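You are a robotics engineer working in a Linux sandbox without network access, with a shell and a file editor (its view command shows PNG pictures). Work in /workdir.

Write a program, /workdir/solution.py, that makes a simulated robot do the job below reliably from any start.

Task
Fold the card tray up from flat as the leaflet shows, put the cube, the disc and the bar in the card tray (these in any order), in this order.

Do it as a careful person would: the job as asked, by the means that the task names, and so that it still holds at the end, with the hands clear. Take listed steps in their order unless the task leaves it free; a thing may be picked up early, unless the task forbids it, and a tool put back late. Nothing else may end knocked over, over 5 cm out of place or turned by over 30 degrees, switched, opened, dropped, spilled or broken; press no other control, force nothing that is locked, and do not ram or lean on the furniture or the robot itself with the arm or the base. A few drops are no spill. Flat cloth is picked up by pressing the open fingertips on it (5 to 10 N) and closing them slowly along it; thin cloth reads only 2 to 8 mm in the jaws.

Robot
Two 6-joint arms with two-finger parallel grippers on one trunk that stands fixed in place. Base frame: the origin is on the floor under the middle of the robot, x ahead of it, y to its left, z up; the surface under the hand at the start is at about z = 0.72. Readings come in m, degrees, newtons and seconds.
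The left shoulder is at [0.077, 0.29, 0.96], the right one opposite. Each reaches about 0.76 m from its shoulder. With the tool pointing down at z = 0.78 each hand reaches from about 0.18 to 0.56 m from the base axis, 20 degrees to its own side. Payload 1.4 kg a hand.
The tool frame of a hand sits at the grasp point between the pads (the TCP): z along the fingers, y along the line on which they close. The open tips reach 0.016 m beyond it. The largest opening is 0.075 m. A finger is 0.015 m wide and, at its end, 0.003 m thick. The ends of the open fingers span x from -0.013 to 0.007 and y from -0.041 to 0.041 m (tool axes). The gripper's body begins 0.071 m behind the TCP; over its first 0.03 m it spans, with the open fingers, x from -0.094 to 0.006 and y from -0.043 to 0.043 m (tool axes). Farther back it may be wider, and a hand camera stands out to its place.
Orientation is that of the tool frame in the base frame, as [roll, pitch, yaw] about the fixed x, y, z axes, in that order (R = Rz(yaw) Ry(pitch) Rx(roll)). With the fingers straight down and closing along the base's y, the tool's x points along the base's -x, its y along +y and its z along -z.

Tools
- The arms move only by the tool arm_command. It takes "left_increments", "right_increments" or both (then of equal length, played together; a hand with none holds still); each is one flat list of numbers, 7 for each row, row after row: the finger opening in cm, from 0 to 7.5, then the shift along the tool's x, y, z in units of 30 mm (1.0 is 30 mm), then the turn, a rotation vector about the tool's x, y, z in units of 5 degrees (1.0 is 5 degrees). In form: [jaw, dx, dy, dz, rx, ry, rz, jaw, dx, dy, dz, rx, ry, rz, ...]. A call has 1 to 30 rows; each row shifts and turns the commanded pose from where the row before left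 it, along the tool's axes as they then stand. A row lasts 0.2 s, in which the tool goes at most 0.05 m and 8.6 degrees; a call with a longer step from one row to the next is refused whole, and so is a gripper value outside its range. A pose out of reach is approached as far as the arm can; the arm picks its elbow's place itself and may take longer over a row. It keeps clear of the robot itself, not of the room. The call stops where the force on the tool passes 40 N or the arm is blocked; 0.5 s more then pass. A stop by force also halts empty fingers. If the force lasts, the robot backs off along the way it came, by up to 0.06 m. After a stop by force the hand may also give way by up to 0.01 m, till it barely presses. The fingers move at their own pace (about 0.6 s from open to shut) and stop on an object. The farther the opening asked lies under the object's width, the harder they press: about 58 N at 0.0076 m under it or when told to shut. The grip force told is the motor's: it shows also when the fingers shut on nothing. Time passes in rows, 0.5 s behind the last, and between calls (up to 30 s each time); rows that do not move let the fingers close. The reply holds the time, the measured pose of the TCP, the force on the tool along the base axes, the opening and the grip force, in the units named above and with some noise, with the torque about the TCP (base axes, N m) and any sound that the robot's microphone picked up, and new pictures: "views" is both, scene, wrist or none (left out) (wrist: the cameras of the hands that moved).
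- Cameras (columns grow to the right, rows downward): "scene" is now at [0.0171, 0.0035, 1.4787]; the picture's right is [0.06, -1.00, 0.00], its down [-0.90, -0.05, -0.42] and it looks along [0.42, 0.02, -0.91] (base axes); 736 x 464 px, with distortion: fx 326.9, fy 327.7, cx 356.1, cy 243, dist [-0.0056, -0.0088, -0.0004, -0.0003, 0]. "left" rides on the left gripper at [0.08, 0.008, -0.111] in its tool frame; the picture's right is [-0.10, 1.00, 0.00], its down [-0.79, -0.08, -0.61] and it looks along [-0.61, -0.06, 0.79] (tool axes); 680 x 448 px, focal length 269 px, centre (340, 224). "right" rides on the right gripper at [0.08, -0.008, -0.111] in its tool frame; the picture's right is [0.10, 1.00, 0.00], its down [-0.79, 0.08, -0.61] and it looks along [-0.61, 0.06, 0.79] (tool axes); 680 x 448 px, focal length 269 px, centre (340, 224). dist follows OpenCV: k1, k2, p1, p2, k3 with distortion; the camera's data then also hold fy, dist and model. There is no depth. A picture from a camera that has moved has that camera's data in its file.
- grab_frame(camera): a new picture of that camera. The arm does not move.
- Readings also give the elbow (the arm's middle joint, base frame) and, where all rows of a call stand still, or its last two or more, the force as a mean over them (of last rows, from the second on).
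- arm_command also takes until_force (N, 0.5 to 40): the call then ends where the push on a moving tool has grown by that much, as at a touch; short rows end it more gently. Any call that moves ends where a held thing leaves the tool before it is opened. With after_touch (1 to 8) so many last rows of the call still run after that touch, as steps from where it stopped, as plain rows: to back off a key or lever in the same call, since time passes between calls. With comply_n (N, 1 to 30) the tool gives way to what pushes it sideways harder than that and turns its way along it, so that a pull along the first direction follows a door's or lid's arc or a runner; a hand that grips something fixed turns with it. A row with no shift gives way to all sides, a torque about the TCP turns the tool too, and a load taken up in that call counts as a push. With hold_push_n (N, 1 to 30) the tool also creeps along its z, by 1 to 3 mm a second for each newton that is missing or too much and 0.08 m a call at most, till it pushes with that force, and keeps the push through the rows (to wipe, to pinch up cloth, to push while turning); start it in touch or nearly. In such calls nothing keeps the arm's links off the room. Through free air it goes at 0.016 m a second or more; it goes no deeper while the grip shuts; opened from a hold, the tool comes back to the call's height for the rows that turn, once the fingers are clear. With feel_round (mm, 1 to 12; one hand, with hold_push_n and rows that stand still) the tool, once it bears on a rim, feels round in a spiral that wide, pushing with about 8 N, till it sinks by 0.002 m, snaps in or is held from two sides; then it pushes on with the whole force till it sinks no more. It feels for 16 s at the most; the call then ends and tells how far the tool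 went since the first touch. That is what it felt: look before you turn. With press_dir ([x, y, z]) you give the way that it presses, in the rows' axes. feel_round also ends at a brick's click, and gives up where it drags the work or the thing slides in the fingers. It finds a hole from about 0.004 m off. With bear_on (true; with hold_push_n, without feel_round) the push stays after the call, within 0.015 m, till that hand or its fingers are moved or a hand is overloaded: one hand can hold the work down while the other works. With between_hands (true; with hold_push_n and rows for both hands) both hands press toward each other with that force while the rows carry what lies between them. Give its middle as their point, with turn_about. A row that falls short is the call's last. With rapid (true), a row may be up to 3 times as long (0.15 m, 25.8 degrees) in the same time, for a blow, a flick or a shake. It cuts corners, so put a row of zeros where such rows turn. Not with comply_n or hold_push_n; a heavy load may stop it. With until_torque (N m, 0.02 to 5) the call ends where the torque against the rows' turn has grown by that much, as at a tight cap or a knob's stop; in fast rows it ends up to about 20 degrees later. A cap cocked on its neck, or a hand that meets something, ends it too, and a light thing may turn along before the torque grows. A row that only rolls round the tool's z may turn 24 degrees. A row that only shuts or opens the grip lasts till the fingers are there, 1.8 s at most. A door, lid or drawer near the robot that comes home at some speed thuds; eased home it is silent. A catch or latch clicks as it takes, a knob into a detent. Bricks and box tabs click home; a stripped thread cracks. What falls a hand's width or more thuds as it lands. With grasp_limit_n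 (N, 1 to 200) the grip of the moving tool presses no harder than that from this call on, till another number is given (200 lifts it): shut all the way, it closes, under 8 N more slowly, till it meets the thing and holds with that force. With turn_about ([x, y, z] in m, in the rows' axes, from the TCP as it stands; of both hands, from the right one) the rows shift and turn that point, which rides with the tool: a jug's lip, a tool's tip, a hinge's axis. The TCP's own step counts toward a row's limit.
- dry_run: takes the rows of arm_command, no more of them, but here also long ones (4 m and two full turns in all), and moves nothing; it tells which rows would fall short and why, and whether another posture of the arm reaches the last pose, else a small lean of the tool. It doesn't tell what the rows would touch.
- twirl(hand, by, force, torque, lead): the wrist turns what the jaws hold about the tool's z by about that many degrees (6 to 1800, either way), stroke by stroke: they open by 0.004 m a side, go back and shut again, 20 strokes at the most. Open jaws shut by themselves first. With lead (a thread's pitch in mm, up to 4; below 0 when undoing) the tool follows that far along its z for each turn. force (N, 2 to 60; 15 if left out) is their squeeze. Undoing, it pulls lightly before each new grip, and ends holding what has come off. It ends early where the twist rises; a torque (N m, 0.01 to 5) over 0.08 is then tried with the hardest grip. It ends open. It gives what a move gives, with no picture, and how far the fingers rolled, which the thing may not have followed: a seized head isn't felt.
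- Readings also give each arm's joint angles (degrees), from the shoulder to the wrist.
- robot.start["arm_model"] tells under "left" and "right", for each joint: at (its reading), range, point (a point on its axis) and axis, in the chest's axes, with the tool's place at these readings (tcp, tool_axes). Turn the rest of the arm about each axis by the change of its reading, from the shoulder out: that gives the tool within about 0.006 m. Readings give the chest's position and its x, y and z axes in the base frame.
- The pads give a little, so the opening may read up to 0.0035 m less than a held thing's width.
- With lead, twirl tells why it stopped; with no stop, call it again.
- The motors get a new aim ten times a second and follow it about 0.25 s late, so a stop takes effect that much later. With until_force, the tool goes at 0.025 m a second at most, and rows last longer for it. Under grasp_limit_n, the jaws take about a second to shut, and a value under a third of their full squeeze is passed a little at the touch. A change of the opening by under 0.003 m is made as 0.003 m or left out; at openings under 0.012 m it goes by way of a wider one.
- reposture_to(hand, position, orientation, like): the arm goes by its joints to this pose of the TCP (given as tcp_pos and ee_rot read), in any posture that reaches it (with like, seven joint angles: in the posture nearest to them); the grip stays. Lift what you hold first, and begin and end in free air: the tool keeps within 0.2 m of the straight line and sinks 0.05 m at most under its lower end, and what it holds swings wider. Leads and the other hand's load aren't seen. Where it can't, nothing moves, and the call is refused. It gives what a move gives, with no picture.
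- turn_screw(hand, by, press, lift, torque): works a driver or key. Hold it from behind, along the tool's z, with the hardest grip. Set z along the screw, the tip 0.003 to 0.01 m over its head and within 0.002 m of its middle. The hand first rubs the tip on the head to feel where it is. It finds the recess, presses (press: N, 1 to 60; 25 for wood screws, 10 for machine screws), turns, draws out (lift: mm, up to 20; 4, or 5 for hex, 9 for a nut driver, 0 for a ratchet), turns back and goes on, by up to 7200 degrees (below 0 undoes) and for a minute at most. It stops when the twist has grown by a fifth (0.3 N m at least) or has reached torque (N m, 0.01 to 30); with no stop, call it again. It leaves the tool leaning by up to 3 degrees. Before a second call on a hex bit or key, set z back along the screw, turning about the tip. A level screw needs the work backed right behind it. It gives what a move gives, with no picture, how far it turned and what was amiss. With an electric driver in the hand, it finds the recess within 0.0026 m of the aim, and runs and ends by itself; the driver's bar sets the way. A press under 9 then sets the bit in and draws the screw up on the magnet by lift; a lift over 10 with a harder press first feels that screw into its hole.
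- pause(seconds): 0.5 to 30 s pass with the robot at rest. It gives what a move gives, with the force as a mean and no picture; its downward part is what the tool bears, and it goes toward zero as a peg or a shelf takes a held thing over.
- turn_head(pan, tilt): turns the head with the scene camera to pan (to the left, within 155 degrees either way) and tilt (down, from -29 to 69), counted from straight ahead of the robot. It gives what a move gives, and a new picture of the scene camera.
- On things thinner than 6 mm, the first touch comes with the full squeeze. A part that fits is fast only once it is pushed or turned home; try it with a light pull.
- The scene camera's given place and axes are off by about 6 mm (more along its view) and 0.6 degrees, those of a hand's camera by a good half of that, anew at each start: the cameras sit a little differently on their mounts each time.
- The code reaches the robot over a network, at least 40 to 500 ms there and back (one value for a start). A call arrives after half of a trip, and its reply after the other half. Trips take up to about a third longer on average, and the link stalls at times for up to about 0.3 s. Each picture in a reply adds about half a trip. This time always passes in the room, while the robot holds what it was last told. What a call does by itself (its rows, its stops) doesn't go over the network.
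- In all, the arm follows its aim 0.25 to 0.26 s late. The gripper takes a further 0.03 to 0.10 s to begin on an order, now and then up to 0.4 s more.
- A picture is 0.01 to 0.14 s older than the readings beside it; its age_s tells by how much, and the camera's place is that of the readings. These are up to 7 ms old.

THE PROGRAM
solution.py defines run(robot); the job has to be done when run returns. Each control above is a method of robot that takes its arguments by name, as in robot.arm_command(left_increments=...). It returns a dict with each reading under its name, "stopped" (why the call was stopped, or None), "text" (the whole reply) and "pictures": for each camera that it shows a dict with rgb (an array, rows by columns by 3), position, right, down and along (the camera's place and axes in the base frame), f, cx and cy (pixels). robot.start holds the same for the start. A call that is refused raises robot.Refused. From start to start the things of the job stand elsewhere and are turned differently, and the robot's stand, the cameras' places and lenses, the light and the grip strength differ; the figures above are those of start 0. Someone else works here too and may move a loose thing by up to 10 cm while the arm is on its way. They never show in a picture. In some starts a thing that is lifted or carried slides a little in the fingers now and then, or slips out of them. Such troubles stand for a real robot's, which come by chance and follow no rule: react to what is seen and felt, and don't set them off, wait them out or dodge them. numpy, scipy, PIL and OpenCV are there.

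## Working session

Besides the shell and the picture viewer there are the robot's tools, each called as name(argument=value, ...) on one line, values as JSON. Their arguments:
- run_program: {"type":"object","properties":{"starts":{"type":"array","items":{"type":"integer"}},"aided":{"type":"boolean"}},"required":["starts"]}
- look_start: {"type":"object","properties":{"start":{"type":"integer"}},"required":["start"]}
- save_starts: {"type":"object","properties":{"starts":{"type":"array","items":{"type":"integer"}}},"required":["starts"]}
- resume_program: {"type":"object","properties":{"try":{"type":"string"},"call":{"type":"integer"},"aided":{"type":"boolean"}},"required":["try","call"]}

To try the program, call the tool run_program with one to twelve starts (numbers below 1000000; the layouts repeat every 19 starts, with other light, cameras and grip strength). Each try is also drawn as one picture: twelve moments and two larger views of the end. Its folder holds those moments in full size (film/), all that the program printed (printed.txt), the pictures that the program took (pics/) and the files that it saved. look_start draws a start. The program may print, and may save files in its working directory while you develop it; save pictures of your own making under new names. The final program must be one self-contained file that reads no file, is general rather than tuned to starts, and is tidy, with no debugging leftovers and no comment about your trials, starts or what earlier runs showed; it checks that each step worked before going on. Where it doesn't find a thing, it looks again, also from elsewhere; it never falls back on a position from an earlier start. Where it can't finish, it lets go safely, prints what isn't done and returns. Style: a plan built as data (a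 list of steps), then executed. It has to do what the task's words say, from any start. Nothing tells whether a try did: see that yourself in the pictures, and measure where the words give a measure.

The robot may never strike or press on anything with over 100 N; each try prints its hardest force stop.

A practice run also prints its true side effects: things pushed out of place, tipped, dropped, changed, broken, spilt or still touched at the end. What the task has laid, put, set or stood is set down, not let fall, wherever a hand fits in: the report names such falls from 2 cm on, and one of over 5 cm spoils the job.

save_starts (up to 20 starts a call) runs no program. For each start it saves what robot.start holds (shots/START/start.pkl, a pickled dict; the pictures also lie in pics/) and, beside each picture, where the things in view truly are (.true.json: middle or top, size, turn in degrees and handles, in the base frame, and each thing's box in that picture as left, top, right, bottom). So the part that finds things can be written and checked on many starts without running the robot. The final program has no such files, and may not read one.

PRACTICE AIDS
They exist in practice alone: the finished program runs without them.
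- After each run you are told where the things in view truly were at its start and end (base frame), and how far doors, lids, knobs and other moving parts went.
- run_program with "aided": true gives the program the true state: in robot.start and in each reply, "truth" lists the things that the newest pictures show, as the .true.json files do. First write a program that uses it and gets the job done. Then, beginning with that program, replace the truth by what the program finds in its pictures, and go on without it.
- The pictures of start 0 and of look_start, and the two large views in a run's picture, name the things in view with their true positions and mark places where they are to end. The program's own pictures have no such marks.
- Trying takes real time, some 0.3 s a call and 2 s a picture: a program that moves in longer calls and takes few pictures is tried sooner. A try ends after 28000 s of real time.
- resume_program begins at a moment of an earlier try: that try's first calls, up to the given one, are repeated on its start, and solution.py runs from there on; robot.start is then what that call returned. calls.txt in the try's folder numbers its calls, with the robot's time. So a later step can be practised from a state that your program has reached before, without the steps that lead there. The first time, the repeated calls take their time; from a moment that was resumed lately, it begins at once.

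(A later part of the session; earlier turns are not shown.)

View /workdir/tmp/v148.png

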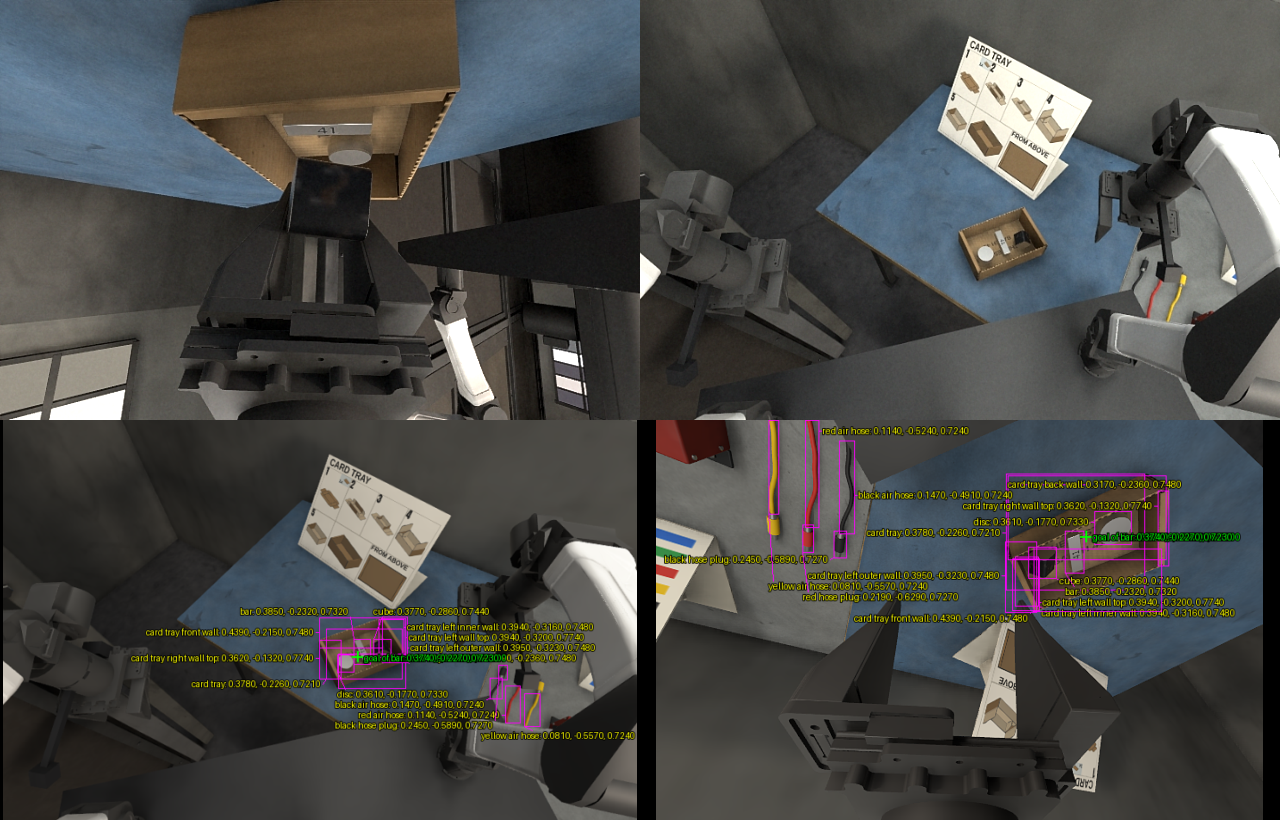

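```bash
cd /workdir/runs/104_start148; ls film; python - <<'E'
import cv2,glob,numpy as np
a=cv2.imread('pics/571_scene.png'); b=cv2.imread('pics/567_right.png'); c=cv2.imread('pics/559_right.png')
def z(im,x,y,r): return np.clip(cv2.resize(im[y-r:y+r,x-r:x+r],(420,420),interpolation=cv2.INTER_CUBIC)*1.9,0,255).astype(np.uint8)
cv2.imwrite('/workdir/tmp/v148.png',np.hstack([z(a,435,262,35),z(b,345,210,90),z(c,345,200,120)]))
E
awk 'NR>=505 {printf "%s:%.1f%s ", $1, $2-p, substr($4,1,1)} {p=$2} END {print ""}' calls.txt
```

```text
00_0s.png
01_38s.png
02_123s.png
03_219s.png
04_420s.png
05_609s.png
06_781s.png
07_960s.png
08_1207s.png
09_1375s.png
10_1573s.png
11_1613s.png
505:0.3g 506:3.0a 507:2.4a 508:4.2a 509:0.3g 510:6.8a 511:0.3g 512:2.6a 513:0.3g 514:3.4a 515:1.4a 516:1.4a 517:1.6a 518:2.2a 519:6.8a 520:2.0a 521:0.4g 522:3.0a 523:2.4a 524:5.2a 525:0.3g 
```

View /workdir/tmp/v148.png

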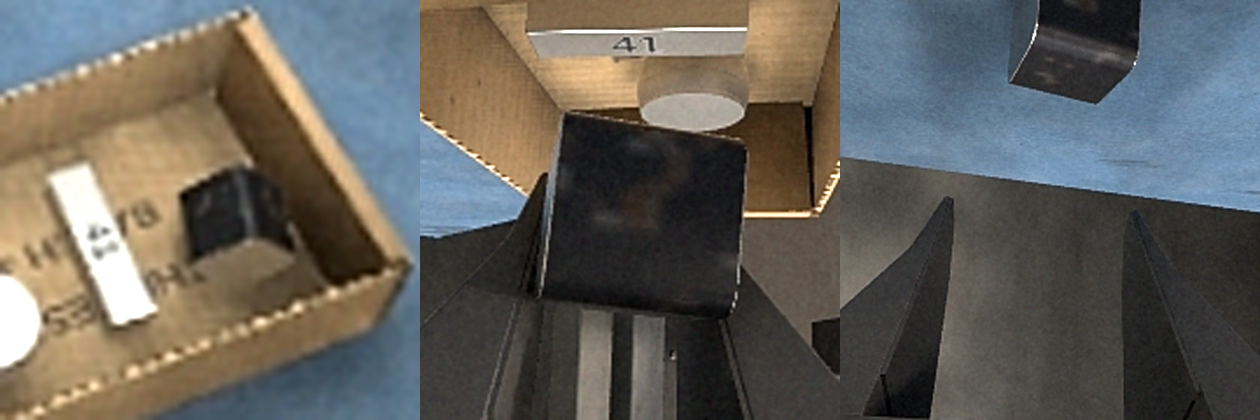

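```bash
cd /workdir; cmp solution.py dev/bak/solution_104.py && echo same; grep -nE "open\(|pickle|truth|print\(" solution.py
```

```text
same
1824:                print(f'{step.aim}: {trouble}')
1835:    print('Not done: ' + '; '.join(step.aim for step in undone) if undone else 'The tray is folded and holds the three parts.')
```

run_program(starts=[150,151,152,153,154,155,156,157,158,159,160,161], aided=false)

```text
start 150: the program ran to its end; ended at 1564 s after 545 calls; force stops 0; side effects: none; picture: runs/105_start150/film.png
truly, at the start (base frame, m): card tray middle [0.318, -0.131, 0.721], turned -165.0 degrees; cube middle [0.403, 0.051, 0.736], turned -155.0 degrees; card tray inside top [0.319, -0.135, 0.723], turned -165.0 degrees; disc middle [0.579, -0.029, 0.73], turned 83.0 degrees; bar middle [0.715, 0.043, 0.729], turned -137.0 degrees; card tray front wall middle [0.296, -0.046, 0.721], turned to 0.0 degrees (shut 90.0, open 0.0); card tray back wall middle [0.341, -0.217, 0.721], turned to 0.0 degrees (shut 90.0, open 0.0); card tray right outer wall middle [0.197, -0.163, 0.721], turned to 0.0 degrees (shut 90.0, open 0.0); card tray right back ear middle [0.222, -0.246, 0.721], turned to 0.0 degrees (shut 90.0, open 0.0); card tray right wall top middle [0.169, -0.171, 0.721], turned to 0.0 degrees (shut 90.0, open 0.0); card tray right front ear middle [0.178, -0.078, 0.721], turned to 0.0 degrees (shut 90.0, open 0.0); card tray left front ear middle [0.414, -0.017, 0.721], turned to 0.0 degrees (shut 90.0, open 0.0); card tray right inner wall middle [0.14, -0.178, 0.721], turned to 0.0 degrees (shut 90.0, open 0.0); card tray left outer wall middle [0.439, -0.1, 0.721], turned to 0.0 degrees (shut 90.0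, open 0.0); card tray left back ear middle [0.458, -0.184, 0.721], turned to 0.0 degrees (shut 90.0, open 0.0); card tray left wall top middle [0.468, -0.092, 0.721], turned to 0.0 degrees (shut 90.0, open 0.0)
truly, at the end (base frame, m): card tray middle [0.37, -0.221, 0.721], turned 94.0 degrees; cube middle [0.363, -0.172, 0.739], turned -148.0 degrees; card tray inside top [0.366, -0.221, 0.723], turned 94.0 degrees; disc middle [0.372, -0.271, 0.733], turned 118.0 degrees; bar middle [0.37, -0.224, 0.732], turned -101.0 degrees; card tray left wall top middle [0.376, -0.316, 0.774], turned to 93.5 degrees (shut 90.0, open 0.0); card tray left outer wall middle [0.376, -0.319, 0.748], turned to 89.5 degrees (shut 90.0, open 0.0); card tray left inner wall middle [0.376, -0.312, 0.748], turned to 85.7 degrees (shut 90.0, open 0.0); card tray back wall middle [0.308, -0.224, 0.748], turned to 89.3 degrees (shut 90.0, open 0.0); black air hose middle [0.076, -0.491, 0.724]; black hose plug middle [0.174, -0.589, 0.727], turned 45.0 degrees; red air hose middle [0.043, -0.524, 0.724]; card tray front wall middle [0.432, -0.217, 0.748], turned to 89.3 degrees (shut 90.0, open 0.0); card tray right wall top middle [0.364, -0.126, 0.775], turned to 79.2 degrees (shut 90.0, open 0.0); card tray right back ear middle [0.329, -0.128, 0.747], turned to 89.5 degrees (shut 90.0, open 0.0); card tray right inner wall middle [0.364, -0.129, 0.75], turned to 99.9 degrees (shut 90.0, open 0.0)
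truly, parts that move: card tray front wall turns from 90 (shut) to 0 (open) degrees: 0 at the start, 0 to 145.4 on the way, 89.3 at the end; card tray back wall turns from 90 (shut) to 0 (open) degrees: 0 at the start, 0 to 144.4 on the way, 89.3 at the end; card tray right outer wall turns from 90 (shut) to 0 (open) degrees: 0 at the start, -0.8 to 90.5 on the way, 89.6 at the end; card tray right back ear turns from 90 (shut) to 0 (open) degrees: 0 at the start, -18 to 152.1 on the way, 89.5 at the end; card tray right wall top turns from 90 (shut) to 0 (open) degrees: 0 at the start, 0 to 93.9 on the way, 79.2 at the end; card tray right front ear turns from 90 (shut) to 0 (open) degrees: 0 at the start, -20.5 to 151.9 on the way, 89.5 at the end; card tray left front ear turns from 90 (shut) to 0 (open) degrees: 0 at the start, -20.5 to 152.3 on the way, 89.5 at the end; card tray right inner wall turns from 90 (shut) to 0 (open) degrees: 0 at the start, 0 to 110.2 on the way, 99.9 at the end
stand the long walls up: the right arm was held up: out of reach
stand the long walls up: the right arm was held up: out of reach
roll the ends over and lock their tabs: the right arm finds no free way
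The tray is folded and holds the three parts.

start 151: the program ran to its end; ended at 1570 s after 537 calls; force stops 1, the hardest at 40 N; side effects: none; picture: runs/105_start151/film.png
truly, at the start (base frame, m): card tray middle [0.455, -0.091, 0.721], turned -166.0 degrees; cube middle [0.688, 0.019, 0.736], turned 19.0 degrees; card tray inside top [0.456, -0.095, 0.723], turned -166.0 degrees; disc middle [0.667, 0.118, 0.73], turned 31.0 degrees; bar middle [0.632, 0.239, 0.729], turned -3.0 degrees; card tray right back ear middle [0.356, -0.204, 0.721], turned to 0.0 degrees (shut 90.0, open 0.0); card tray right outer wall middle [0.333, -0.12, 0.721], turned to 0.0 degrees (shut 90.0, open 0.0); card tray right wall top middle [0.304, -0.127, 0.721], turned to 0.0 degrees (shut 90.0, open 0.0); card tray right inner wall middle [0.276, -0.134, 0.721], turned to 0.0 degrees (shut 90.0, open 0.0); card tray back wall middle [0.475, -0.177, 0.721], turned to 0.0 degrees (shut 90.0, open 0.0); card tray right front ear middle [0.316, -0.035, 0.721], turned to 0.0 degrees (shut 90.0, open 0.0); card tray front wall middle [0.434, -0.005, 0.721], turned to 0.0 degrees (shut 90.0, open 0.0); card tray left back ear middle [0.594, -0.147, 0.721], turned to 0.0 degrees (shut 90.0, open 0.0); card tray left outer wall middle [0.576, -0.062, 0.721], turned to 0.0 degrees (shut 90.0, open 0.0); card tray left front ear middle [0.553, 0.022, 0.721], turned to 0.0 degrees (shut 90.0, open 0.0); card tray left wall top middle [0.605, -0.055, 0.721], turned to 0.0 degrees (shut 90.0, open 0.0)
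truly, at the end (base frame, m): card tray middle [0.421, -0.104, 0.721], turned -106.0 degrees; cube middle [0.408, -0.145, 0.739], turned 58.0 degrees; card tray inside top [0.425, -0.105, 0.723], turned -106.0 degrees; disc middle [0.432, -0.05, 0.733], turned 44.0 degrees; bar middle [0.424, -0.101, 0.732], turned -91.0 degrees; black air hose middle [0.182, -0.385, 0.724]; red air hose middle [0.149, -0.418, 0.724]; black hose plug middle [0.28, -0.483, 0.727], turned 45.0 degrees; yellow air hose middle [0.116, -0.451, 0.724]; red hose plug middle [0.254, -0.523, 0.727], turned 45.0 degrees; yellow hose plug middle [0.221, -0.556, 0.727], turned 45.0 degrees; card tray right wall top middle [0.395, -0.195, 0.774], turned to 92.4 degrees (shut 90.0, open 0.0); card tray right outer wall middle [0.394, -0.198, 0.748], turned to 89.5 degrees (shut 90.0, open 0.0); card tray right inner wall middle [0.396, -0.192, 0.748], turned to 86.9 degrees (shut 90.0, open 0.0); card tray front wall middle [0.362, -0.087, 0.748], turned to 90.2 degrees (shut 90.0, open 0.0); card tray left wall top middle [0.447, -0.012, 0.774], turned to 92.4 degrees (shut 90.0, open 0.0)
truly, parts that move: card tray right back ear turns from 90 (shut) to 0 (open) degrees: 0 at the start, -19.2 to 151.4 on the way, 89.5 at the end; card tray right outer wall turns from 90 (shut) to 0 (open) degrees: 0 at the start, -0.1 to 90.5 on the way, 89.5 at the end; card tray right wall top turns from 90 (shut) to 0 (open) degrees: 0 at the start, -0.1 to 93.9 on the way, 92.4 at the end; card tray right inner wall turns from 90 (shut) to 0 (open) degrees: 0 at the start, 0 to 110.3 on the way, 86.9 at the end; card tray back wall turns from 90 (shut) to 0 (open) degrees: 0 at the start, 0 to 144.9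 on the way, 89.4 at the end; card tray right front ear turns from 90 (shut) to 0 (open) degrees: 0 at the start, -17 to 152.3 on the way, 89.5 at the end; card tray front wall turns from 90 (shut) to 0 (open) degrees: 0 at the start, 0 to 144 on the way, 90.2 at the end; card tray left back ear turns from 90 (shut) to 0 (open) degrees: 0 at the start, -19.2 to 151.4 on the way, 89.5 at the end
stand the long walls up: the right arm was held up: stopped in row 1 (right hand): the force on the tool passed its limit at 40 N (the readings are from after the stop); the commanded pose is now the measured one
The tray is folded and holds the three parts.

start 152: the program ran to its end; ended at 1381 s after 469 calls; force stops 0; side effects: none; picture: runs/105_start152/film.png
truly, at the start (base frame, m): card tray middle [0.326, -0.109, 0.721], turned -165.0 degrees; cube middle [0.438, 0.164, 0.736], turned 66.0 degrees; card tray inside top [0.327, -0.113, 0.723], turned -165.0 degrees; disc middle [0.531, 0.146, 0.73], turned 163.0 degrees; bar middle [0.557, 0.08, 0.729], turned 144.0 degrees; card tray front wall middle [0.303, -0.024, 0.721], turned to 0.0 degrees (shut 90.0, open 0.0); card tray left front ear middle [0.421, 0.006, 0.721], turned to 0.0 degrees (shut 90.0, open 0.0); card tray back wall middle [0.348, -0.195, 0.721], turned to 0.0 degrees (shut 90.0, open 0.0); card tray right outer wall middle [0.205, -0.141, 0.721], turned to 0.0 degrees (shut 90.0, open 0.0); card tray left outer wall middle [0.446, -0.077, 0.721], turned to 0.0 degrees (shut 90.0, open 0.0); card tray right front ear middle [0.185, -0.057, 0.721], turned to 0.0 degrees (shut 90.0, open 0.0); card tray right back ear middle [0.23, -0.225, 0.721], turned to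 0.0 degrees (shut 90.0, open 0.0); card tray right wall top middle [0.176, -0.149, 0.721], turned to 0.0 degrees (shut 90.0, open 0.0); card tray left back ear middle [0.466, -0.162, 0.721], turned to 0.0 degrees (shut 90.0, open 0.0); card tray left wall top middle [0.475, -0.07, 0.721], turned to 0.0 degrees (shut 90.0, open 0.0); card tray right inner wall middle [0.147, -0.157, 0.721], turned to 0.0 degrees (shut 90.0, open 0.0)
truly, at the end (base frame, m): card tray middle [0.37, -0.103, 0.721], turned 78.0 degrees; cube middle [0.343, -0.148, 0.739], turned 48.0 degrees; card tray inside top [0.366, -0.103, 0.723], turned 78.0 degrees; disc middle [0.39, -0.057, 0.733], turned 150.0 degrees; bar middle [0.367, -0.105, 0.732], turned 77.0 degrees; black hose plug middle [0.174, -0.518, 0.727], turned 45.0 degrees; black air hose middle [0.076, -0.421, 0.724]; card tray left wall top middle [0.35, -0.197, 0.774], turned to 92.4 degrees (shut 90.0, open 0.0); card tray left back ear middle [0.316, -0.189, 0.747], turned to 89.5 degrees (shut 90.0, open 0.0); red hose plug middle [0.148, -0.558, 0.727], turned 45.0 degrees; card tray left outer wall middle [0.349, -0.2, 0.748], turned to 89.5 degrees (shut 90.0, open 0.0); red air hose middle [0.043, -0.453, 0.724]; card tray left inner wall middle [0.351, -0.193, 0.748], turned to 86.8 degrees (shut 90.0, open 0.0); yellow hose plug middle [0.115, -0.592, 0.727], turned 45.0 degrees; yellow air hose middle [0.01, -0.486, 0.724]; card tray right back ear middle [0.356, -0.003, 0.747], turned to 89.5 degrees (shut 90.0, open 0.0)
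truly, parts that move: card tray front wall turns from 90 (shut) to 0 (open) degrees: 0 at the start, 0 to 145.4 on the way, 89.6 at the end; card tray left front ear turns from 90 (shut) to 0 (open) degrees: 0 at the start, -20.7 to 152.3 on the way, 89.5 at the end; card tray back wall turns from 90 (shut) to 0 (open) degrees: 0 at the start, 0 to 144.4 on the way, 89.4 at the end; card tray right outer wall turns from 90 (shut) to 0 (open) degrees: 0 at the start, -0.1 to 90.5 on the way, 89.5 at the end; card tray left outer wall turns from 90 (shut) to 0 (open) degrees: 0 at the start, -0.1 to 90.5 on the way, 89.5 at the end; card tray right front ear turns from 90 (shut) to 0 (open) degrees: 0 at the start, -20.7 to 151.9 on the way, 89.5 at the end; card tray right back ear turns from 90 (shut) to 0 (open) degrees: 0 at the start, -18 to 151.8 on the way, 89.5 at the end; card tray right wall top turns from 90 (shut) to 0 (open) degrees: 0 at the start, 0 to 93.9 on the way, 92.4 at the end
The tray is folded and holds the three parts.

start 153: the program ran to its end; ended at 1584 s after 581 calls; force stops 0; side effects: none; picture: runs/105_start153/film.png
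truly, at the start (base frame, m): card tray middle [0.28, -0.202, 0.721], turned -126.0 degrees; cube middle [0.539, -0.014, 0.736], turned -85.0 degrees; card tray inside top [0.283, -0.204, 0.723], turned -126.0 degrees; disc middle [0.577, 0.087, 0.73], turned 7.0 degrees; bar middle [0.469, 0.1, 0.729], turned -22.0 degrees; card tray left front ear middle [0.282, -0.052, 0.721], turned to 0.0 degrees (shut 90.0, open 0.0); card tray left inner wall middle [0.388, -0.053, 0.721], turned to 0.0 degrees (shut 90.0, open 0.0); card tray left wall top middle [0.371, -0.076, 0.721], turned to 0.0 degrees (shut 90.0, open 0.0); card tray front wall middle [0.209, -0.15, 0.721], turned to 0.0 degrees (shut 90.0, open 0.0); card tray left outer wall middle [0.354, -0.101, 0.721], turned to 0.0 degrees (shut 90.0, open 0.0); card tray back wall middle [0.352, -0.254, 0.721], turned to 0.0 degrees (shut 90.0, open 0.0); card tray left back ear middle [0.422, -0.154, 0.721], turned to 0.0 degrees (shut 90.0, open 0.0); card tray right outer wall middle [0.207, -0.303, 0.721], turned to 0.0 degrees (shut 90.0, open 0.0); card tray right front ear middle [0.138, -0.25, 0.721], turned to 0.0 degrees (shut 90.0, open 0.0); card tray right back ear middle [0.279, -0.352, 0.721], turned to 0.0 degrees (shut 90.0, open 0.0); card tray right wall top middle [0.189, -0.327, 0.721], turned to 0.0 degrees (shut 90.0, open 0.0)
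truly, at the end (base frame, m): card tray middle [0.365, -0.042, 0.721], turned -88.0 degrees; cube middle [0.355, -0.097, 0.739], turned -89.0 degrees; card tray inside top [0.369, -0.042, 0.723], turned -88.0 degrees; disc middle [0.358, 0.012, 0.733], turned 2.0 degrees; bar middle [0.365, -0.041, 0.732], turned -87.0 degrees; black air hose middle [0.04, -0.456, 0.724]; black hose plug middle [0.139, -0.553, 0.727], turned 45.0 degrees; card tray left wall top middle [0.361, 0.053, 0.774], turned to 92.5 degrees (shut 90.0, open 0.0); card tray right wall top middle [0.368, -0.137, 0.774], turned to 92.3 degrees (shut 90.0, open 0.0); card tray left front ear middle [0.327, 0.052, 0.747], turned to 89.5 degrees (shut 90.0, open 0.0); card tray right front ear middle [0.334, -0.138, 0.747], turned to 89.5 degrees (shut 90.0, open 0.0); card tray left outer wall middle [0.361, 0.057, 0.748], turned to 89.5 degrees (shut 90.0, open 0.0); card tray right outer wall middle [0.368, -0.14, 0.748], turned to 89.5 degrees (shut 90.0, open 0.0); card tray left inner wall middle [0.362, 0.049, 0.748], turned to 86.7 degrees (shut 90.0, open 0.0); card tray right inner wall middle [0.368, -0.133, 0.748], turned to 86.9 degrees (shut 90.0, open 0.0); red air hose middle [0.008, -0.489, 0.724]
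truly, parts that move: card tray left front ear turns from 90 (shut) to 0 (open) degrees: 0 at the start, -18.4 to 151.5 on the way, 89.5 at the end; card tray left inner wall turns from 90 (shut) to 0 (open) degrees: 0 at the start, -0.1 to 101.6 on the way, 86.7 at the end; card tray left wall top turns from 90 (shut) to 0 (open) degrees: 0 at the start, 0 to 93.9 on the way, 92.5 at the end; card tray front wall turns from 90 (shut) to 0 (open) degrees: 0 at the start, 0 to 144.6 on the way, 89.6 at the end; card tray left outer wall turns from 90 (shut) to 0 (open) degrees: 0 at the start, -0.1 to 90.5 on the way, 89.5 at the end; card tray back wall turns from 90 (shut) to 0 (open) degrees: 0 at the start, 0 to 146 on the way, 89.4 at the end; card tray left back ear turns from 90 (shut) to 0 (open) degrees: 0 at the start, -22.2 to 151.6 on the way, 89.5 at the end; card tray right outer wall turns from 90 (shut) to 0 (open) degrees: 0 at the start, -0.3 to 90.5 on the way, 89.5 at the end
stand the long walls up: the right arm did not get there
stand the long walls up: the right arm did not get there
The tray is folded and holds the three parts.

start 154: the program ran to its end; ended at 1893 s after 656 calls; force stops 0; side effects: none; picture: runs/105_start154/film.png
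truly, at the start (base frame, m): card tray middle [0.429, -0.195, 0.721], turned -111.0 degrees; cube middle [0.526, 0.097, 0.736], turned -98.0 degrees; card tray inside top [0.433, -0.197, 0.723], turned -111.0 degrees; disc middle [0.707, 0.04, 0.73], turned -138.0 degrees; bar middle [0.657, 0.102, 0.729], turned -77.0 degrees; card tray front wall middle [0.347, -0.164, 0.721], turned to 0.0 degrees (shut 90.0, open 0.0); card tray right front ear middle [0.305, -0.278, 0.721], turned to 0.0 degrees (shut 90.0, open 0.0); card tray right outer wall middle [0.385, -0.312, 0.721], turned to 0.0 degrees (shut 90.0, open 0.0); card tray right wall top middle [0.374, -0.34, 0.721], turned to 0.0 degrees (shut 90.0, open 0.0); card tray right inner wall middle [0.364, -0.367, 0.721], turned to 0.0 degrees (shut 90.0, open 0.0); card tray left front ear middle [0.392, -0.05, 0.721], turned to 0.0 degrees (shut 90.0, open 0.0); card tray right back ear middle [0.467, -0.34, 0.721], turned to 0.0 degrees (shut 90.0, open 0.0); card tray back wall middle [0.512, -0.226, 0.721], turned to 0.0 degrees (shut 90.0, open 0.0); card tray left outer wall middle [0.474, -0.078, 0.721], turned to 0.0 degrees (shut 90.0, open 0.0); card tray left inner wall middle [0.495, -0.023, 0.721], turned to 0.0 degrees (shut 90.0, open 0.0); card tray left wall top middle [0.484, -0.05, 0.721], turned to 0.0 degrees (shut 90.0, open 0.0)
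truly, at the end (base frame, m): card tray middle [0.4, -0.057, 0.721], turned 88.0 degrees; cube middle [0.397, -0.102, 0.739], turned -92.0 degrees; card tray inside top [0.396, -0.057, 0.723], turned 88.0 degrees; disc middle [0.402, -0.005, 0.733], turned -81.0 degrees; bar middle [0.405, -0.054, 0.732], turned -93.0 degrees; black air hose middle [0.147, -0.421, 0.724]; red air hose middle [0.114, -0.453, 0.724]; black hose plug middle [0.245, -0.518, 0.727], turned 45.0 degrees; black hose plug middle [0.049, -0.322, 0.727], turned -135.0 degrees; yellow air hose middle [0.081, -0.486, 0.724]; red hose plug middle [0.219, -0.558, 0.727], turned 45.0 degrees; red hose plug middle [0.009, -0.348, 0.727], turned -135.0 degrees; yellow hose plug middle [0.186, -0.592, 0.727], turned 45.0 degrees; card tray left wall top middle [0.396, -0.152, 0.774], turned to 92.5 degrees (shut 90.0, open 0.0); card tray left back ear middle [0.362, -0.151, 0.747], turned to 89.5 degrees (shut 90.0, open 0.0); card tray right wall top middle [0.404, 0.038, 0.774], turned to 92.1 degrees (shut 90.0, open 0.0)
truly, parts that move: card tray front wall turns from 90 (shut) to 0 (open) degrees: 0 at the start, 0 to 143.3 on the way, 89.4 at the end; card tray right front ear turns from 90 (shut) to 0 (open) degrees: 0 at the start, -14.4 to 151.4 on the way, 89.5 at the end; card tray right outer wall turns from 90 (shut) to 0 (open) degrees: 0 at the start, -0.1 to 90.5 on the way, 89.5 at the end; card tray right wall top turns from 90 (shut) to 0 (open) degrees: 0 at the start, -0.1 to 93.7 on the way, 92.1 at the end; card tray right inner wall turns from 90 (shut) to 0 (open) degrees: 0 at the start, 0 to 110.2 on the way, 87.1 at the end; card tray left front ear turns from 90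 (shut) to 0 (open) degrees: 0 at the start, -14.4 to 151.8 on the way, 89.5 at the end; card tray right back ear turns from 90 (shut) to 0 (open) degrees: 0 at the start, -18.8 to 151.8 on the way, 89.5 at the end; card tray back wall turns from 90 (shut) to 0 (open) degrees: 0 at the start, 0 to 144.7 on the way, 89.7 at the end
The tray is folded and holds the three parts.

start 155: the program ran to its end; ended at 1687 s after 571 calls; force stops 0; side effects: none; picture: runs/105_start155/film.png
truly, at the start (base frame, m): card tray middle [0.375, -0.205, 0.721], turned -137.0 degrees; cube middle [0.636, 0.042, 0.736], turned -165.0 degrees; card tray inside top [0.378, -0.208, 0.723], turned -137.0 degrees; disc middle [0.692, -0.086, 0.73], turned 39.0 degrees; bar middle [0.54, 0.105, 0.729], turned 127.0 degrees; card tray left front ear middle [0.404, -0.058, 0.721], turned to 0.0 degrees (shut 90.0, open 0.0); card tray front wall middle [0.315, -0.141, 0.721], turned to 0.0 degrees (shut 90.0, open 0.0); card tray right outer wall middle [0.284, -0.291, 0.721], turned to 0.0 degrees (shut 90.0, open 0.0); card tray right wall top middle [0.262, -0.311, 0.721], turned to 0.0 degrees (shut 90.0, open 0.0); card tray left wall top middle [0.488, -0.099, 0.721], turned to 0.0 degrees (shut 90.0, open 0.0); card tray left outer wall middle [0.466, -0.119, 0.721], turned to 0.0 degrees (shut 90.0, open 0.0); card tray right back ear middle [0.346, -0.352, 0.721], turned to 0.0 degrees (shut 90.0, open 0.0); card tray left inner wall middle [0.509, -0.079, 0.721], turned to 0.0 degrees (shut 90.0, open 0.0); card tray right front ear middle [0.227, -0.226, 0.721], turned to 0.0 degrees (shut 90.0, open 0.0); card tray right inner wall middle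 [0.241, -0.331, 0.721], turned to 0.0 degrees (shut 90.0, open 0.0); card tray back wall middle [0.436, -0.269, 0.721], turned to 0.0 degrees (shut 90.0, open 0.0)
truly, at the end (base frame, m): card tray middle [0.472, -0.082, 0.721], turned 81.0 degrees; cube middle [0.479, -0.035, 0.739], turned -175.0 degrees; card tray inside top [0.468, -0.081, 0.723], turned 81.0 degrees; disc middle [0.451, -0.131, 0.733], turned 32.0 degrees; bar middle [0.468, -0.082, 0.732], turned 65.0 degrees; black air hose middle [0.147, -0.491, 0.724]; black hose plug middle [0.049, -0.393, 0.727], turned -135.0 degrees; red air hose middle [0.114, -0.524, 0.724]; red hose plug middle [0.009, -0.419, 0.727], turned -135.0 degrees; black hose plug middle [0.245, -0.589, 0.727], turned 45.0 degrees; yellow air hose middle [0.081, -0.557, 0.724]; red hose plug middle [0.219, -0.629, 0.727], turned 45.0 degrees; yellow hose plug middle [-0.024, -0.452, 0.727], turned -135.0 degrees; card tray left back ear middle [0.424, -0.171, 0.746], turned to 89.5 degrees (shut 90.0, open 0.0); card tray left wall top middle [0.458, -0.176, 0.774], turned to 92.4 degrees (shut 90.0, open 0.0); yellow hose plug middle [0.186, -0.662, 0.727], turned 45.0 degrees
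truly, parts that move: card tray left front ear turns from 90 (shut) to 0 (open) degrees: 0 at the start, -18.8 to 151.9 on the way, 89.5 at the end; card tray front wall turns from 90 (shut) to 0 (open) degrees: 0 at the start, 0 to 144.7 on the way, 89.4 at the end; card tray right outer wall turns from 90 (shut) to 0 (open) degrees: 0 at the start, -0.1 to 90.5 on the way, 89.5 at the end; card tray right wall top turns from 90 (shut) to 0 (open) degrees: 0 at the start, 0 to 93.2 on the way, 91.7 at the end; card tray left wall top turns from 90 (shut) to 0 (open) degrees: 0 at the start, 0 to 93.9 on the way, 92.4 at the end; card tray left outer wall turns from 90 (shut) to 0 (open) degrees: 0 at the start, -0.1 to 90.5 on the way, 89.5 at the end; card tray right back ear turns from 90 (shut) to 0 (open) degrees: 0 at the start, -19.6 to 151.6 on the way, 89.5 at the end; card tray left inner wall turns from 90 (shut) to 0 (open) degrees: 0 at the start, 0 to 106.3 on the way, 86.8 at the end
The tray is folded and holds the three parts.

start 156: the program ran to its end; ended at 1671 s after 531 calls; force stops 1, the hardest at 40 N; side effects: none; picture: runs/105_start156/film.png
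truly, at the start (base frame, m): card tray middle [0.345, -0.142, 0.721], turned -100.0 degrees; cube middle [0.575, 0.168, 0.736], turned -15.0 degrees; card tray inside top [0.349, -0.143, 0.723], turned -100.0 degrees; disc middle [0.558, 0.042, 0.73], turned 167.0 degrees; bar middle [0.501, 0.132, 0.729], turned 168.0 degrees; card tray left inner wall middle [0.377, 0.039, 0.721], turned to 0.0 degrees (shut 90.0, open 0.0); card tray left wall top middle [0.372, 0.011, 0.721], turned to 0.0 degrees (shut 90.0, open 0.0); card tray left front ear middle [0.281, -0.006, 0.721], turned to 0.0 degrees (shut 90.0, open 0.0); card tray left outer wall middle [0.367, -0.019, 0.721], turned to 0.0 degrees (shut 90.0, open 0.0); card tray front wall middle [0.258, -0.126, 0.721], turned to 0.0 degrees (shut 90.0, open 0.0); card tray back wall middle [0.432, -0.157, 0.721], turned to 0.0 degrees (shut 90.0, open 0.0); card tray right front ear middle [0.238, -0.247, 0.721], turned to 0.0 degrees (shut 90.0, open 0.0); card tray right outer wall middle [0.323, -0.265, 0.721], turned to 0.0 degrees (shut 90.0, open 0.0); card tray left back ear middle [0.452, -0.037, 0.721], turned to 0.0 degrees (shut 90.0, open 0.0); card tray right wall top middle [0.318, -0.294, 0.721], turned to 0.0 degrees (shut 90.0, open 0.0); card tray right back ear middle [0.409, -0.277, 0.721], turned to 0.0 degrees (shut 90.0, open 0.0)
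truly, at the end (base frame, m): card tray middle [0.322, -0.186, 0.721], turned -88.0 degrees; cube middle [0.325, -0.235, 0.739], turned -57.0 degrees; card tray inside top [0.326, -0.186, 0.723], turned -88.0 degrees; disc middle [0.321, -0.135, 0.733], turned 105.0 degrees; bar middle [0.32, -0.186, 0.732], turned -119.0 degrees; card tray right wall top middle [0.325, -0.281, 0.774], turned to 92.5 degrees (shut 90.0, open 0.0); card tray right front ear middle [0.291, -0.282, 0.747], turned to 89.5 degrees (shut 90.0, open 0.0); card tray right outer wall middle [0.325, -0.285, 0.748], turned to 89.5 degrees (shut 90.0, open 0.0); card tray right inner wall middle [0.325, -0.277, 0.748], turned to 86.7 degrees (shut 90.0, open 0.0); card tray front wall middle [0.261, -0.188, 0.748], turned to 90.3 degrees (shut 90.0, open 0.0); black air hose middle [0.076, -0.491, 0.724]; black hose plug middle [0.174, -0.589, 0.727], turned 45.0 degrees; red air hose middle [0.043, -0.524, 0.724]; card tray back wall middle [0.384, -0.184, 0.748], turned to 89.4 degrees (shut 90.0, open 0.0); red hose plug middle [0.148, -0.629, 0.727], turned 45.0 degrees; card tray left wall top middle [0.319, -0.091, 0.774], turned to 92.4 degrees (shut 90.0, open 0.0)
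truly, parts that move: card tray left inner wall turns from 90 (shut) to 0 (open) degrees: 0 at the start, 0 to 108.3 on the way, 86.8 at the end; card tray left wall top turns from 90 (shut) to 0 (open) degrees: 0 at the start, -0.1 to 93.9 on the way, 92.4 at the end; card tray left front ear turns from 90 (shut) to 0 (open) degrees: 0 at the start, -14.1 to 151.7 on the way, 89.5 at the end; card tray left outer wall turns from 90 (shut) to 0 (open) degrees: 0 at the start, -0.1 to 90.5 on the way, 89.5 at the end; card tray front wall turns from 90 (shut) to 0 (open) degrees: 0 at the start, 0 to 143.2 on the way, 90.3 at the end; card tray back wall turns from 90 (shut) to 0 (open) degrees: 0 at the start, 0 to 142.5 on the way, 89.4 at the end; card tray right front ear turns from 90 (shut) to 0 (open) degrees: 0 at the start, -14.1 to 151.2 on the way, 89.5 at the end; card tray right outer wall turns from 90 (shut) to 0 (open) degrees: 0 at the start, -0.1 to 90.5 on the way, 89.5 at the end
stand the long walls up: the right arm was held up: stopped in row 1 (right hand): the force on the tool passed its limit at 40 N (the readings are from after the stop); the commanded pose is now the measured one
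The tray is folded and holds the three parts.

start 157: the program ran to its end; ended at 1591 s after 545 calls; force stops 2, the hardest at 40 N; side effects: none; picture: runs/105_start157/film.png
truly, at the start (base frame, m): card tray middle [0.341, -0.108, 0.721], turned -114.0 degrees; cube middle [0.679, -0.058, 0.736], turned -138.0 degrees; card tray inside top [0.345, -0.11, 0.723], turned -114.0 degrees; disc middle [0.563, 0.054, 0.73], turned 159.0 degrees; bar middle [0.652, 0.169, 0.729], turned 110.0 degrees; card tray left inner wall middle [0.417, 0.059, 0.721], turned to 0.0 degrees (shut 90.0, open 0.0); card tray left front ear middle [0.313, 0.039, 0.721], turned to 0.0 degrees (shut 90.0, open 0.0); card tray left wall top middle [0.405, 0.033, 0.721], turned to 0.0 degrees (shut 90.0, open 0.0); card tray left outer wall middle [0.393, 0.005, 0.721], turned to 0.0 degrees (shut 90.0, open 0.0); card tray right outer wall middle [0.289, -0.222, 0.721], turned to 0.0 degrees (shut 90.0, open 0.0); card tray front wall middle [0.261, -0.072, 0.721], turned to 0.0 degrees (shut 90.0, open 0.0); card tray right front ear middle [0.212, -0.184, 0.721], turned to 0.0 degrees (shut 90.0, open 0.0); card tray right wall top middle [0.277, -0.249, 0.721], turned to 0.0 degrees (shut 90.0, open 0.0); card tray left back ear middle [0.471, -0.033, 0.721], turned to 0.0 degrees (shut 90.0, open 0.0); card tray right back ear middle [0.37, -0.255, 0.721], turned to 0.0 degrees (shut 90.0, open 0.0); card tray right inner wall middle [0.265, -0.276, 0.721], turned to 0.0 degrees (shut 90.0, open 0.0)
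truly, at the end (base frame, m): card tray middle [0.349, -0.049, 0.721], turned 86.0 degrees; cube middle [0.338, -0.081, 0.739], turned 133.0 degrees; card tray inside top [0.345, -0.049, 0.723], turned 86.0 degrees; disc middle [0.352, 0.008, 0.733], turned 160.0 degrees; bar middle [0.353, -0.045, 0.732], turned 102.0 degrees; black hose plug middle [0.174, -0.518, 0.727], turned 45.0 degrees; black air hose middle [0.076, -0.421, 0.724]; red hose plug middle [0.148, -0.558, 0.727], turned 45.0 degrees; red air hose middle [0.043, -0.453, 0.724]; card tray right wall top middle [0.356, 0.046, 0.774], turned to 92.4 degrees (shut 90.0, open 0.0); card tray left wall top middle [0.343, -0.144, 0.774], turned to 92.5 degrees (shut 90.0, open 0.0); card tray right outer wall middle [0.356, 0.049, 0.748], turned to 89.5 degrees (shut 90.0, open 0.0); yellow hose plug middle [0.115, -0.592, 0.727], turned 45.0 degrees; card tray left back ear middle [0.308, -0.142, 0.747], turned to 89.5 degrees (shut 90.0, open 0.0); yellow air hose middle [0.01, -0.486, 0.724]; card tray right inner wall middle [0.355, 0.042, 0.748], turned to 86.8 degrees (shut 90.0, open 0.0)
truly, parts that move: card tray left inner wall turns from 90 (shut) to 0 (open) degrees: 0 at the start, -0.1 to 110.2 on the way, 86.8 at the end; card tray left front ear turns from 90 (shut) to 0 (open) degrees: 0 at the start, -5.9 to 151.6 on the way, 89.5 at the end; card tray left wall top turns from 90 (shut) to 0 (open) degrees: 0 at the start, -0.1 to 93.9 on the way, 92.5 at the end; card tray left outer wall turns from 90 (shut) to 0 (open) degrees: 0 at the start, -0.1 to 90.5 on the way, 89.5 at the end; card tray right outer wall turns from 90 (shut) to 0 (open) degrees: 0 at the start, -0.1 to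 90.5 on the way, 89.5 at the end; card tray front wall turns from 90 (shut) to 0 (open) degrees: 0 at the start, 0 to 138.9 on the way, 89.4 at the end; card tray right front ear turns from 90 (shut) to 0 (open) degrees: 0 at the start, -5.9 to 152 on the way, 89.5 at the end; card tray right wall top turns from 90 (shut) to 0 (open) degrees: 0 at the start, -0.1 to 93.9 on the way, 92.4 at the end
stand the long walls up: the right arm was held up: stopped in row 1 (right hand): the force on the tool passed its limit at 40 N (the readings are from after the stop); the commanded pose is now the measured one
stand the long walls up: the right arm was held up: stopped in row 1 (right hand): the force on the tool passed its limit at 40 N (the readings are from after the stop); the commanded pose is now the measured one
The tray is folded and holds the three parts.

start 158: the program ran to its end; ended at 1359 s after 479 calls; force stops 0; side effects: none; picture: runs/105_start158/film.png
truly, at the start (base frame, m): card tray middle [0.404, -0.052, 0.721], turned -149.0 degrees; cube middle [0.55, 0.197, 0.736], turned -84.0 degrees; card tray inside top [0.406, -0.055, 0.723], turned -149.0 degrees; disc middle [0.613, 0.104, 0.73], turned 138.0 degrees; bar middle [0.645, 0.204, 0.729], turned 64.0 degrees; card tray right back ear middle [0.344, -0.189, 0.721], turned to 0.0 degrees (shut 90.0, open 0.0); card tray back wall middle [0.449, -0.127, 0.721], turned to 0.0 degrees (shut 90.0, open 0.0); card tray right outer wall middle [0.297, -0.116, 0.721], turned to 0.0 degrees (shut 90.0, open 0.0); card tray right wall top middle [0.271, -0.131, 0.721], turned to 0.0 degrees (shut 90.0, open 0.0); card tray right inner wall middle [0.246, -0.146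, 0.721], turned to 0.0 degrees (shut 90.0, open 0.0); card tray right front ear middle [0.255, -0.04, 0.721], turned to 0.0 degrees (shut 90.0, open 0.0); card tray front wall middle [0.359, 0.024, 0.721], turned to 0.0 degrees (shut 90.0, open 0.0); card tray left back ear middle [0.553, -0.064, 0.721], turned to 0.0 degrees (shut 90.0, open 0.0); card tray left outer wall middle [0.512, 0.012, 0.721], turned to 0.0 degrees (shut 90.0, open 0.0); card tray left wall top middle [0.537, 0.028, 0.721], turned to 0.0 degrees (shut 90.0, open 0.0); card tray left front ear middle [0.465, 0.085, 0.721], turned to 0.0 degrees (shut 90.0, open 0.0)
truly, at the end (base frame, m): card tray middle [0.391, -0.041, 0.721], turned 81.0 degrees; cube middle [0.377, -0.088, 0.739], turned -98.0 degrees; card tray inside top [0.387, -0.041, 0.723], turned 81.0 degrees; disc middle [0.399, 0.002, 0.733], turned 168.0 degrees; bar middle [0.394, -0.047, 0.732], turned 67.0 degrees; black hose plug middle [0.21, -0.483, 0.727], turned 45.0 degrees; black air hose middle [0.111, -0.385, 0.724]; red hose plug middle [0.183, -0.523, 0.727], turned 45.0 degrees; red air hose middle [0.078, -0.418, 0.724]; yellow hose plug middle [0.15, -0.556, 0.727], turned 45.0 degrees; yellow air hose middle [0.046, -0.451, 0.724]; black hose plug middle [0.014, -0.287, 0.727], turned -135.0 degrees; card tray right wall top middle [0.406, 0.053, 0.774], turned to 92.4 degrees (shut 90.0, open 0.0); card tray left wall top middle [0.376, -0.135, 0.774], turned to 92.4 degrees (shut 90.0, open 0.0); card tray left back ear middle [0.342, -0.13, 0.747], turned to 89.5 degrees (shut 90.0, open 0.0); card tray right outer wall middle [0.407, 0.056, 0.748], turned to 89.5 degrees (shut 90.0, open 0.0)
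truly, parts that move: card tray right back ear turns from 90 (shut) to 0 (open) degrees: 0 at the start, -19.8 to 151.8 on the way, 89.5 at the end; card tray back wall turns from 90 (shut) to 0 (open) degrees: 0 at the start, 0 to 145.1 on the way, 90.2 at the end; card tray right outer wall turns from 90 (shut) to 0 (open) degrees: 0 at the start, -0.1 to 90.5 on the way, 89.5 at the end; card tray right wall top turns from 90 (shut) to 0 (open) degrees: 0 at the start, 0 to 93.8 on the way, 92.4 at the end; card tray right inner wall turns from 90 (shut) to 0 (open) degrees: 0 at the start, -0.1 to 110.1 on the way, 86.8 at the end; card tray right front ear turns from 90 (shut) to 0 (open) degrees: 0 at the start, -13.6 to 151.3 on the way, 89.5 at the end; card tray front wall turns from 90 (shut) to 0 (open) degrees: 0 at the start, 0 to 142.9 on the way, 89.4 at the end; card tray left back ear turns from 90 (shut) to 0 (open) degrees: 0 at the start, -19.8 to 152.2 on the way, 89.5 at the end
The tray is folded and holds the three parts.

start 159: the program ran to its end; ended at 1364 s after 486 calls; force stops 0; side effects: none; picture: runs/105_start159/film.png
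truly, at the start (base frame, m): card tray middle [0.305, -0.135, 0.721], turned -102.0 degrees; cube middle [0.416, 0.142, 0.736], turned -155.0 degrees; card tray inside top [0.308, -0.136, 0.723], turned -102.0 degrees; disc middle [0.509, 0.099, 0.73], turned 11.0 degrees; bar middle [0.584, 0.133, 0.729], turned 64.0 degrees; card tray left inner wall middle [0.343, 0.045, 0.721], turned to 0.0 degrees (shut 90.0, open 0.0); card tray left wall top middle [0.336, 0.017, 0.721], turned to 0.0 degrees (shut 90.0, open 0.0); card tray left outer wall middle [0.33, -0.013, 0.721], turned to 0.0 degrees (shut 90.0, open 0.0); card tray left front ear middle [0.245, 0.002, 0.721], turned to 0.0 degrees (shut 90.0, open 0.0); card tray left back ear middle [0.415, -0.033, 0.721], turned to 0.0 degrees (shut 90.0, open 0.0); card tray front wall middle [0.218, -0.117, 0.721], turned to 0.0 degrees (shut 90.0, open 0.0); card tray back wall middle [0.391, -0.153, 0.721], turned to 0.0 degrees (shut 90.0, open 0.0); card tray right outer wall middle [0.279, -0.257, 0.721], turned to 0.0 degrees (shut 90.0, open 0.0); card tray right front ear middle [0.194, -0.236, 0.721], turned to 0.0 degrees (shut 90.0, open 0.0); card tray right back ear middle [0.364, -0.272, 0.721], turned to 0.0 degrees (shut 90.0, open 0.0); card tray right wall top middle [0.273, -0.286, 0.721], turned to 0.0 degrees (shut 90.0, open 0.0)
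truly, at the end (base frame, m): card tray middle [0.346, -0.153, 0.721], turned 100.0 degrees; cube middle [0.35, -0.207, 0.739], turned -168.0 degrees; card tray inside top [0.342, -0.154, 0.723], turned 100.0 degrees; disc middle [0.337, -0.098, 0.733], turned 16.0 degrees; bar middle [0.346, -0.153, 0.732], turned 85.0 degrees; card tray left wall top middle [0.362, -0.247, 0.774], turned to 93.6 degrees (shut 90.0, open 0.0); card tray left outer wall middle [0.362, -0.251, 0.748], turned to 89.5 degrees (shut 90.0, open 0.0); card tray left inner wall middle [0.361, -0.244, 0.748], turned to 85.6 degrees (shut 90.0, open 0.0); black hose plug middle [0.174, -0.518, 0.727], turned 45.0 degrees; black air hose middle [0.076, -0.421, 0.724]; card tray back wall middle [0.285, -0.164, 0.748], turned to 89.4 degrees (shut 90.0, open 0.0); card tray left front ear middle [0.396, -0.241, 0.747], turned to 89.5 degrees (shut 90.0, open 0.0); red air hose middle [0.043, -0.453, 0.724]; red hose plug middle [0.148, -0.558, 0.727], turned 45.0 degrees; black hose plug middle [-0.021, -0.322, 0.727], turned -135.0 degrees; yellow air hose middle [0.01, -0.486, 0.724]
truly, parts that move: card tray left inner wall turns from 90 (shut) to 0 (open) degrees: 0 at the start, 0 to 109.8 on the way, 85.6 at the end; card tray left wall top turns from 90 (shut) to 0 (open) degrees: 0 at the start, -0.1 to 94.9 on the way, 93.6 at the end; card tray left outer wall turns from 90 (shut) to 0 (open) degrees: 0 at the start, -0.1 to 90 on the way, 89.5 at the end; card tray left front ear turns from 90 (shut) to 0 (open) degrees: 0 at the start, -20.6 to 150.3 on the way, 89.5 at the end; card tray left back ear turns from 90 (shut) to 0 (open) degrees: 0 at the start, -19.9 to 152.3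 on the way, 89.5 at the end; card tray front wall turns from 90 (shut) to 0 (open) degrees: 0 at the start, 0 to 145.4 on the way, 89.7 at the end; card tray back wall turns from 90 (shut) to 0 (open) degrees: 0 at the start, 0 to 145.1 on the way, 89.4 at the end; card tray right outer wall turns from 90 (shut) to 0 (open) degrees: 0 at the start, -0.1 to 90.5 on the way, 89.5 at the end
The tray is folded and holds the three parts.

start 160: the program ran to its end; ended at 1668 s after 500 calls; force stops 0; side effects: none; picture: runs/105_start160/film.png
truly, at the start (base frame, m): card tray middle [0.332, -0.21, 0.721], turned -168.0 degrees; cube middle [0.449, -0.019, 0.736], turned -158.0 degrees; card tray inside top [0.333, -0.214, 0.723], turned -168.0 degrees; disc middle [0.633, -0.083, 0.73], turned -103.0 degrees; bar middle [0.725, -0.117, 0.729], turned 109.0 degrees; card tray front wall middle [0.314, -0.123, 0.721], turned to 0.0 degrees (shut 90.0, open 0.0); card tray right front ear middle [0.195, -0.15, 0.721], turned to 0.0 degrees (shut 90.0, open 0.0); card tray left front ear middle [0.434, -0.1, 0.721], turned to 0.0 degrees (shut 90.0, open 0.0); card tray back wall middle [0.35, -0.296, 0.721], turned to 0.0 degrees (shut 90.0, open 0.0); card tray right outer wall middle [0.21, -0.235, 0.721], turned to 0.0 degrees (shut 90.0, open 0.0); card tray right back ear middle [0.231, -0.32, 0.721], turned to 0.0 degrees (shut 90.0, open 0.0); card tray left outer wall middle [0.454, -0.184, 0.721], turned to 0.0 degrees (shut 90.0, open 0.0); card tray right wall top middle [0.181, -0.242, 0.721], turned to 0.0 degrees (shut 90.0, open 0.0); card tray left back ear middle [0.469, -0.269, 0.721], turned to 0.0 degrees (shut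 90.0, open 0.0); card tray left wall top middle [0.484, -0.178, 0.721], turned to 0.0 degrees (shut 90.0, open 0.0); card tray right inner wall middle [0.152, -0.248, 0.721], turned to 0.0 degrees (shut 90.0, open 0.0)
truly, at the end (base frame, m): card tray middle [0.333, -0.229, 0.721], turned 97.0 degrees; cube middle [0.325, -0.186, 0.739], turned -173.0 degrees; card tray inside top [0.329, -0.229, 0.723], turned 97.0 degrees; disc middle [0.334, -0.278, 0.733], turned -163.0 degrees; bar middle [0.332, -0.23, 0.732], turned 96.0 degrees; card tray left wall top middle [0.344, -0.323, 0.774], turned to 93.5 degrees (shut 90.0, open 0.0); card tray left back ear middle [0.309, -0.327, 0.747], turned to 89.5 degrees (shut 90.0, open 0.0); card tray left outer wall middle [0.344, -0.327, 0.748], turned to 89.5 degrees (shut 90.0, open 0.0); card tray left inner wall middle [0.343, -0.32, 0.748], turned to 85.8 degrees (shut 90.0, open 0.0); card tray back wall middle [0.271, -0.236, 0.748], turned to 89.6 degrees (shut 90.0, open 0.0); card tray left front ear middle [0.378, -0.319, 0.747], turned to 89.5 degrees (shut 90.0, open 0.0); black air hose middle [0.111, -0.527, 0.724]; card tray front wall middle [0.394, -0.222, 0.748], turned to 89.4 degrees (shut 90.0, open 0.0); card tray right wall top middle [0.322, -0.134, 0.774], turned to 92.3 degrees (shut 90.0, open 0.0); card tray right inner wall middle [0.322, -0.138, 0.748], turned to 86.9 degrees (shut 90.0, open 0.0); red air hose middle [0.078, -0.559, 0.724]
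truly, parts that move: card tray front wall turns from 90 (shut) to 0 (open) degrees: 0 at the start, 0 to 145.5 on the way, 89.4 at the end; card tray right front ear turns from 90 (shut) to 0 (open) degrees: 0 at the start, -20.8 to 152.5 on the way, 89.5 at the end; card tray left front ear turns from 90 (shut) to 0 (open) degrees: 0 at the start, -20.8 to 151.9 on the way, 89.5 at the end; card tray back wall turns from 90 (shut) to 0 (open) degrees: 0 at the start, 0 to 145.7 on the way, 89.6 at the end; card tray right outer wall turns from 90 (shut) to 0 (open) degrees: 0 at the start, -1.3 to 90.5 on the way, 89.5 at the end; card tray right back ear turns from 90 (shut) to 0 (open) degrees: 0 at the start, -21.4 to 151.2 on the way, 89.5 at the end; card tray left outer wall turns from 90 (shut) to 0 (open) degrees: 0 at the start, -0.1 to 90.4 on the way, 89.5 at the end; card tray right wall top turns from 90 (shut) to 0 (open) degrees: 0 at the start, 0 to 93.9 on the way, 92.3 at the end
The tray is folded and holds the three parts.

start 161: the program ran to its end; ended at 1935 s after 697 calls; force stops 2, the hardest at 40 N; side effects: none; picture: runs/105_start161/film.png
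truly, at the start (base frame, m): card tray middle [0.442, -0.201, 0.721], turned -99.0 degrees; cube middle [0.531, 0.044, 0.736], turned 74.0 degrees; card tray inside top [0.446, -0.202, 0.723], turned -99.0 degrees; disc middle [0.392, 0.056, 0.73], turned -127.0 degrees; bar middle [0.65, -0.151, 0.729], turned 107.0 degrees; card tray left front ear middle [0.377, -0.067, 0.721], turned to 0.0 degrees (shut 90.0, open 0.0); card tray left inner wall middle [0.472, -0.019, 0.721], turned to 0.0 degrees (shut 90.0, open 0.0); card tray left wall top middle [0.468, -0.048, 0.721], turned to 0.0 degrees (shut 90.0, open 0.0); card tray front wall middle [0.355, -0.187, 0.721], turned to 0.0 degrees (shut 90.0, open 0.0); card tray right front ear middle [0.337, -0.308, 0.721], turned to 0.0 degrees (shut 90.0, open 0.0); card tray left outer wall middle [0.463, -0.078, 0.721], turned to 0.0 degrees (shut 90.0, open 0.0); card tray right outer wall middle [0.422, -0.325, 0.721], turned to 0.0 degrees (shut 90.0, open 0.0); card tray right wall top middle [0.417, -0.354, 0.721], turned to 0.0 degrees (shut 90.0, open 0.0); card tray right inner wall middle [0.413, -0.383, 0.721], turned to 0.0 degrees (shut 90.0, open 0.0); card tray left back ear middle [0.548, -0.095, 0.721], turned to 0.0 degrees (shut 90.0, open 0.0); card tray back wall middle [0.529, -0.215, 0.721], turned to 0.0 degrees (shut 90.0, open 0.0)
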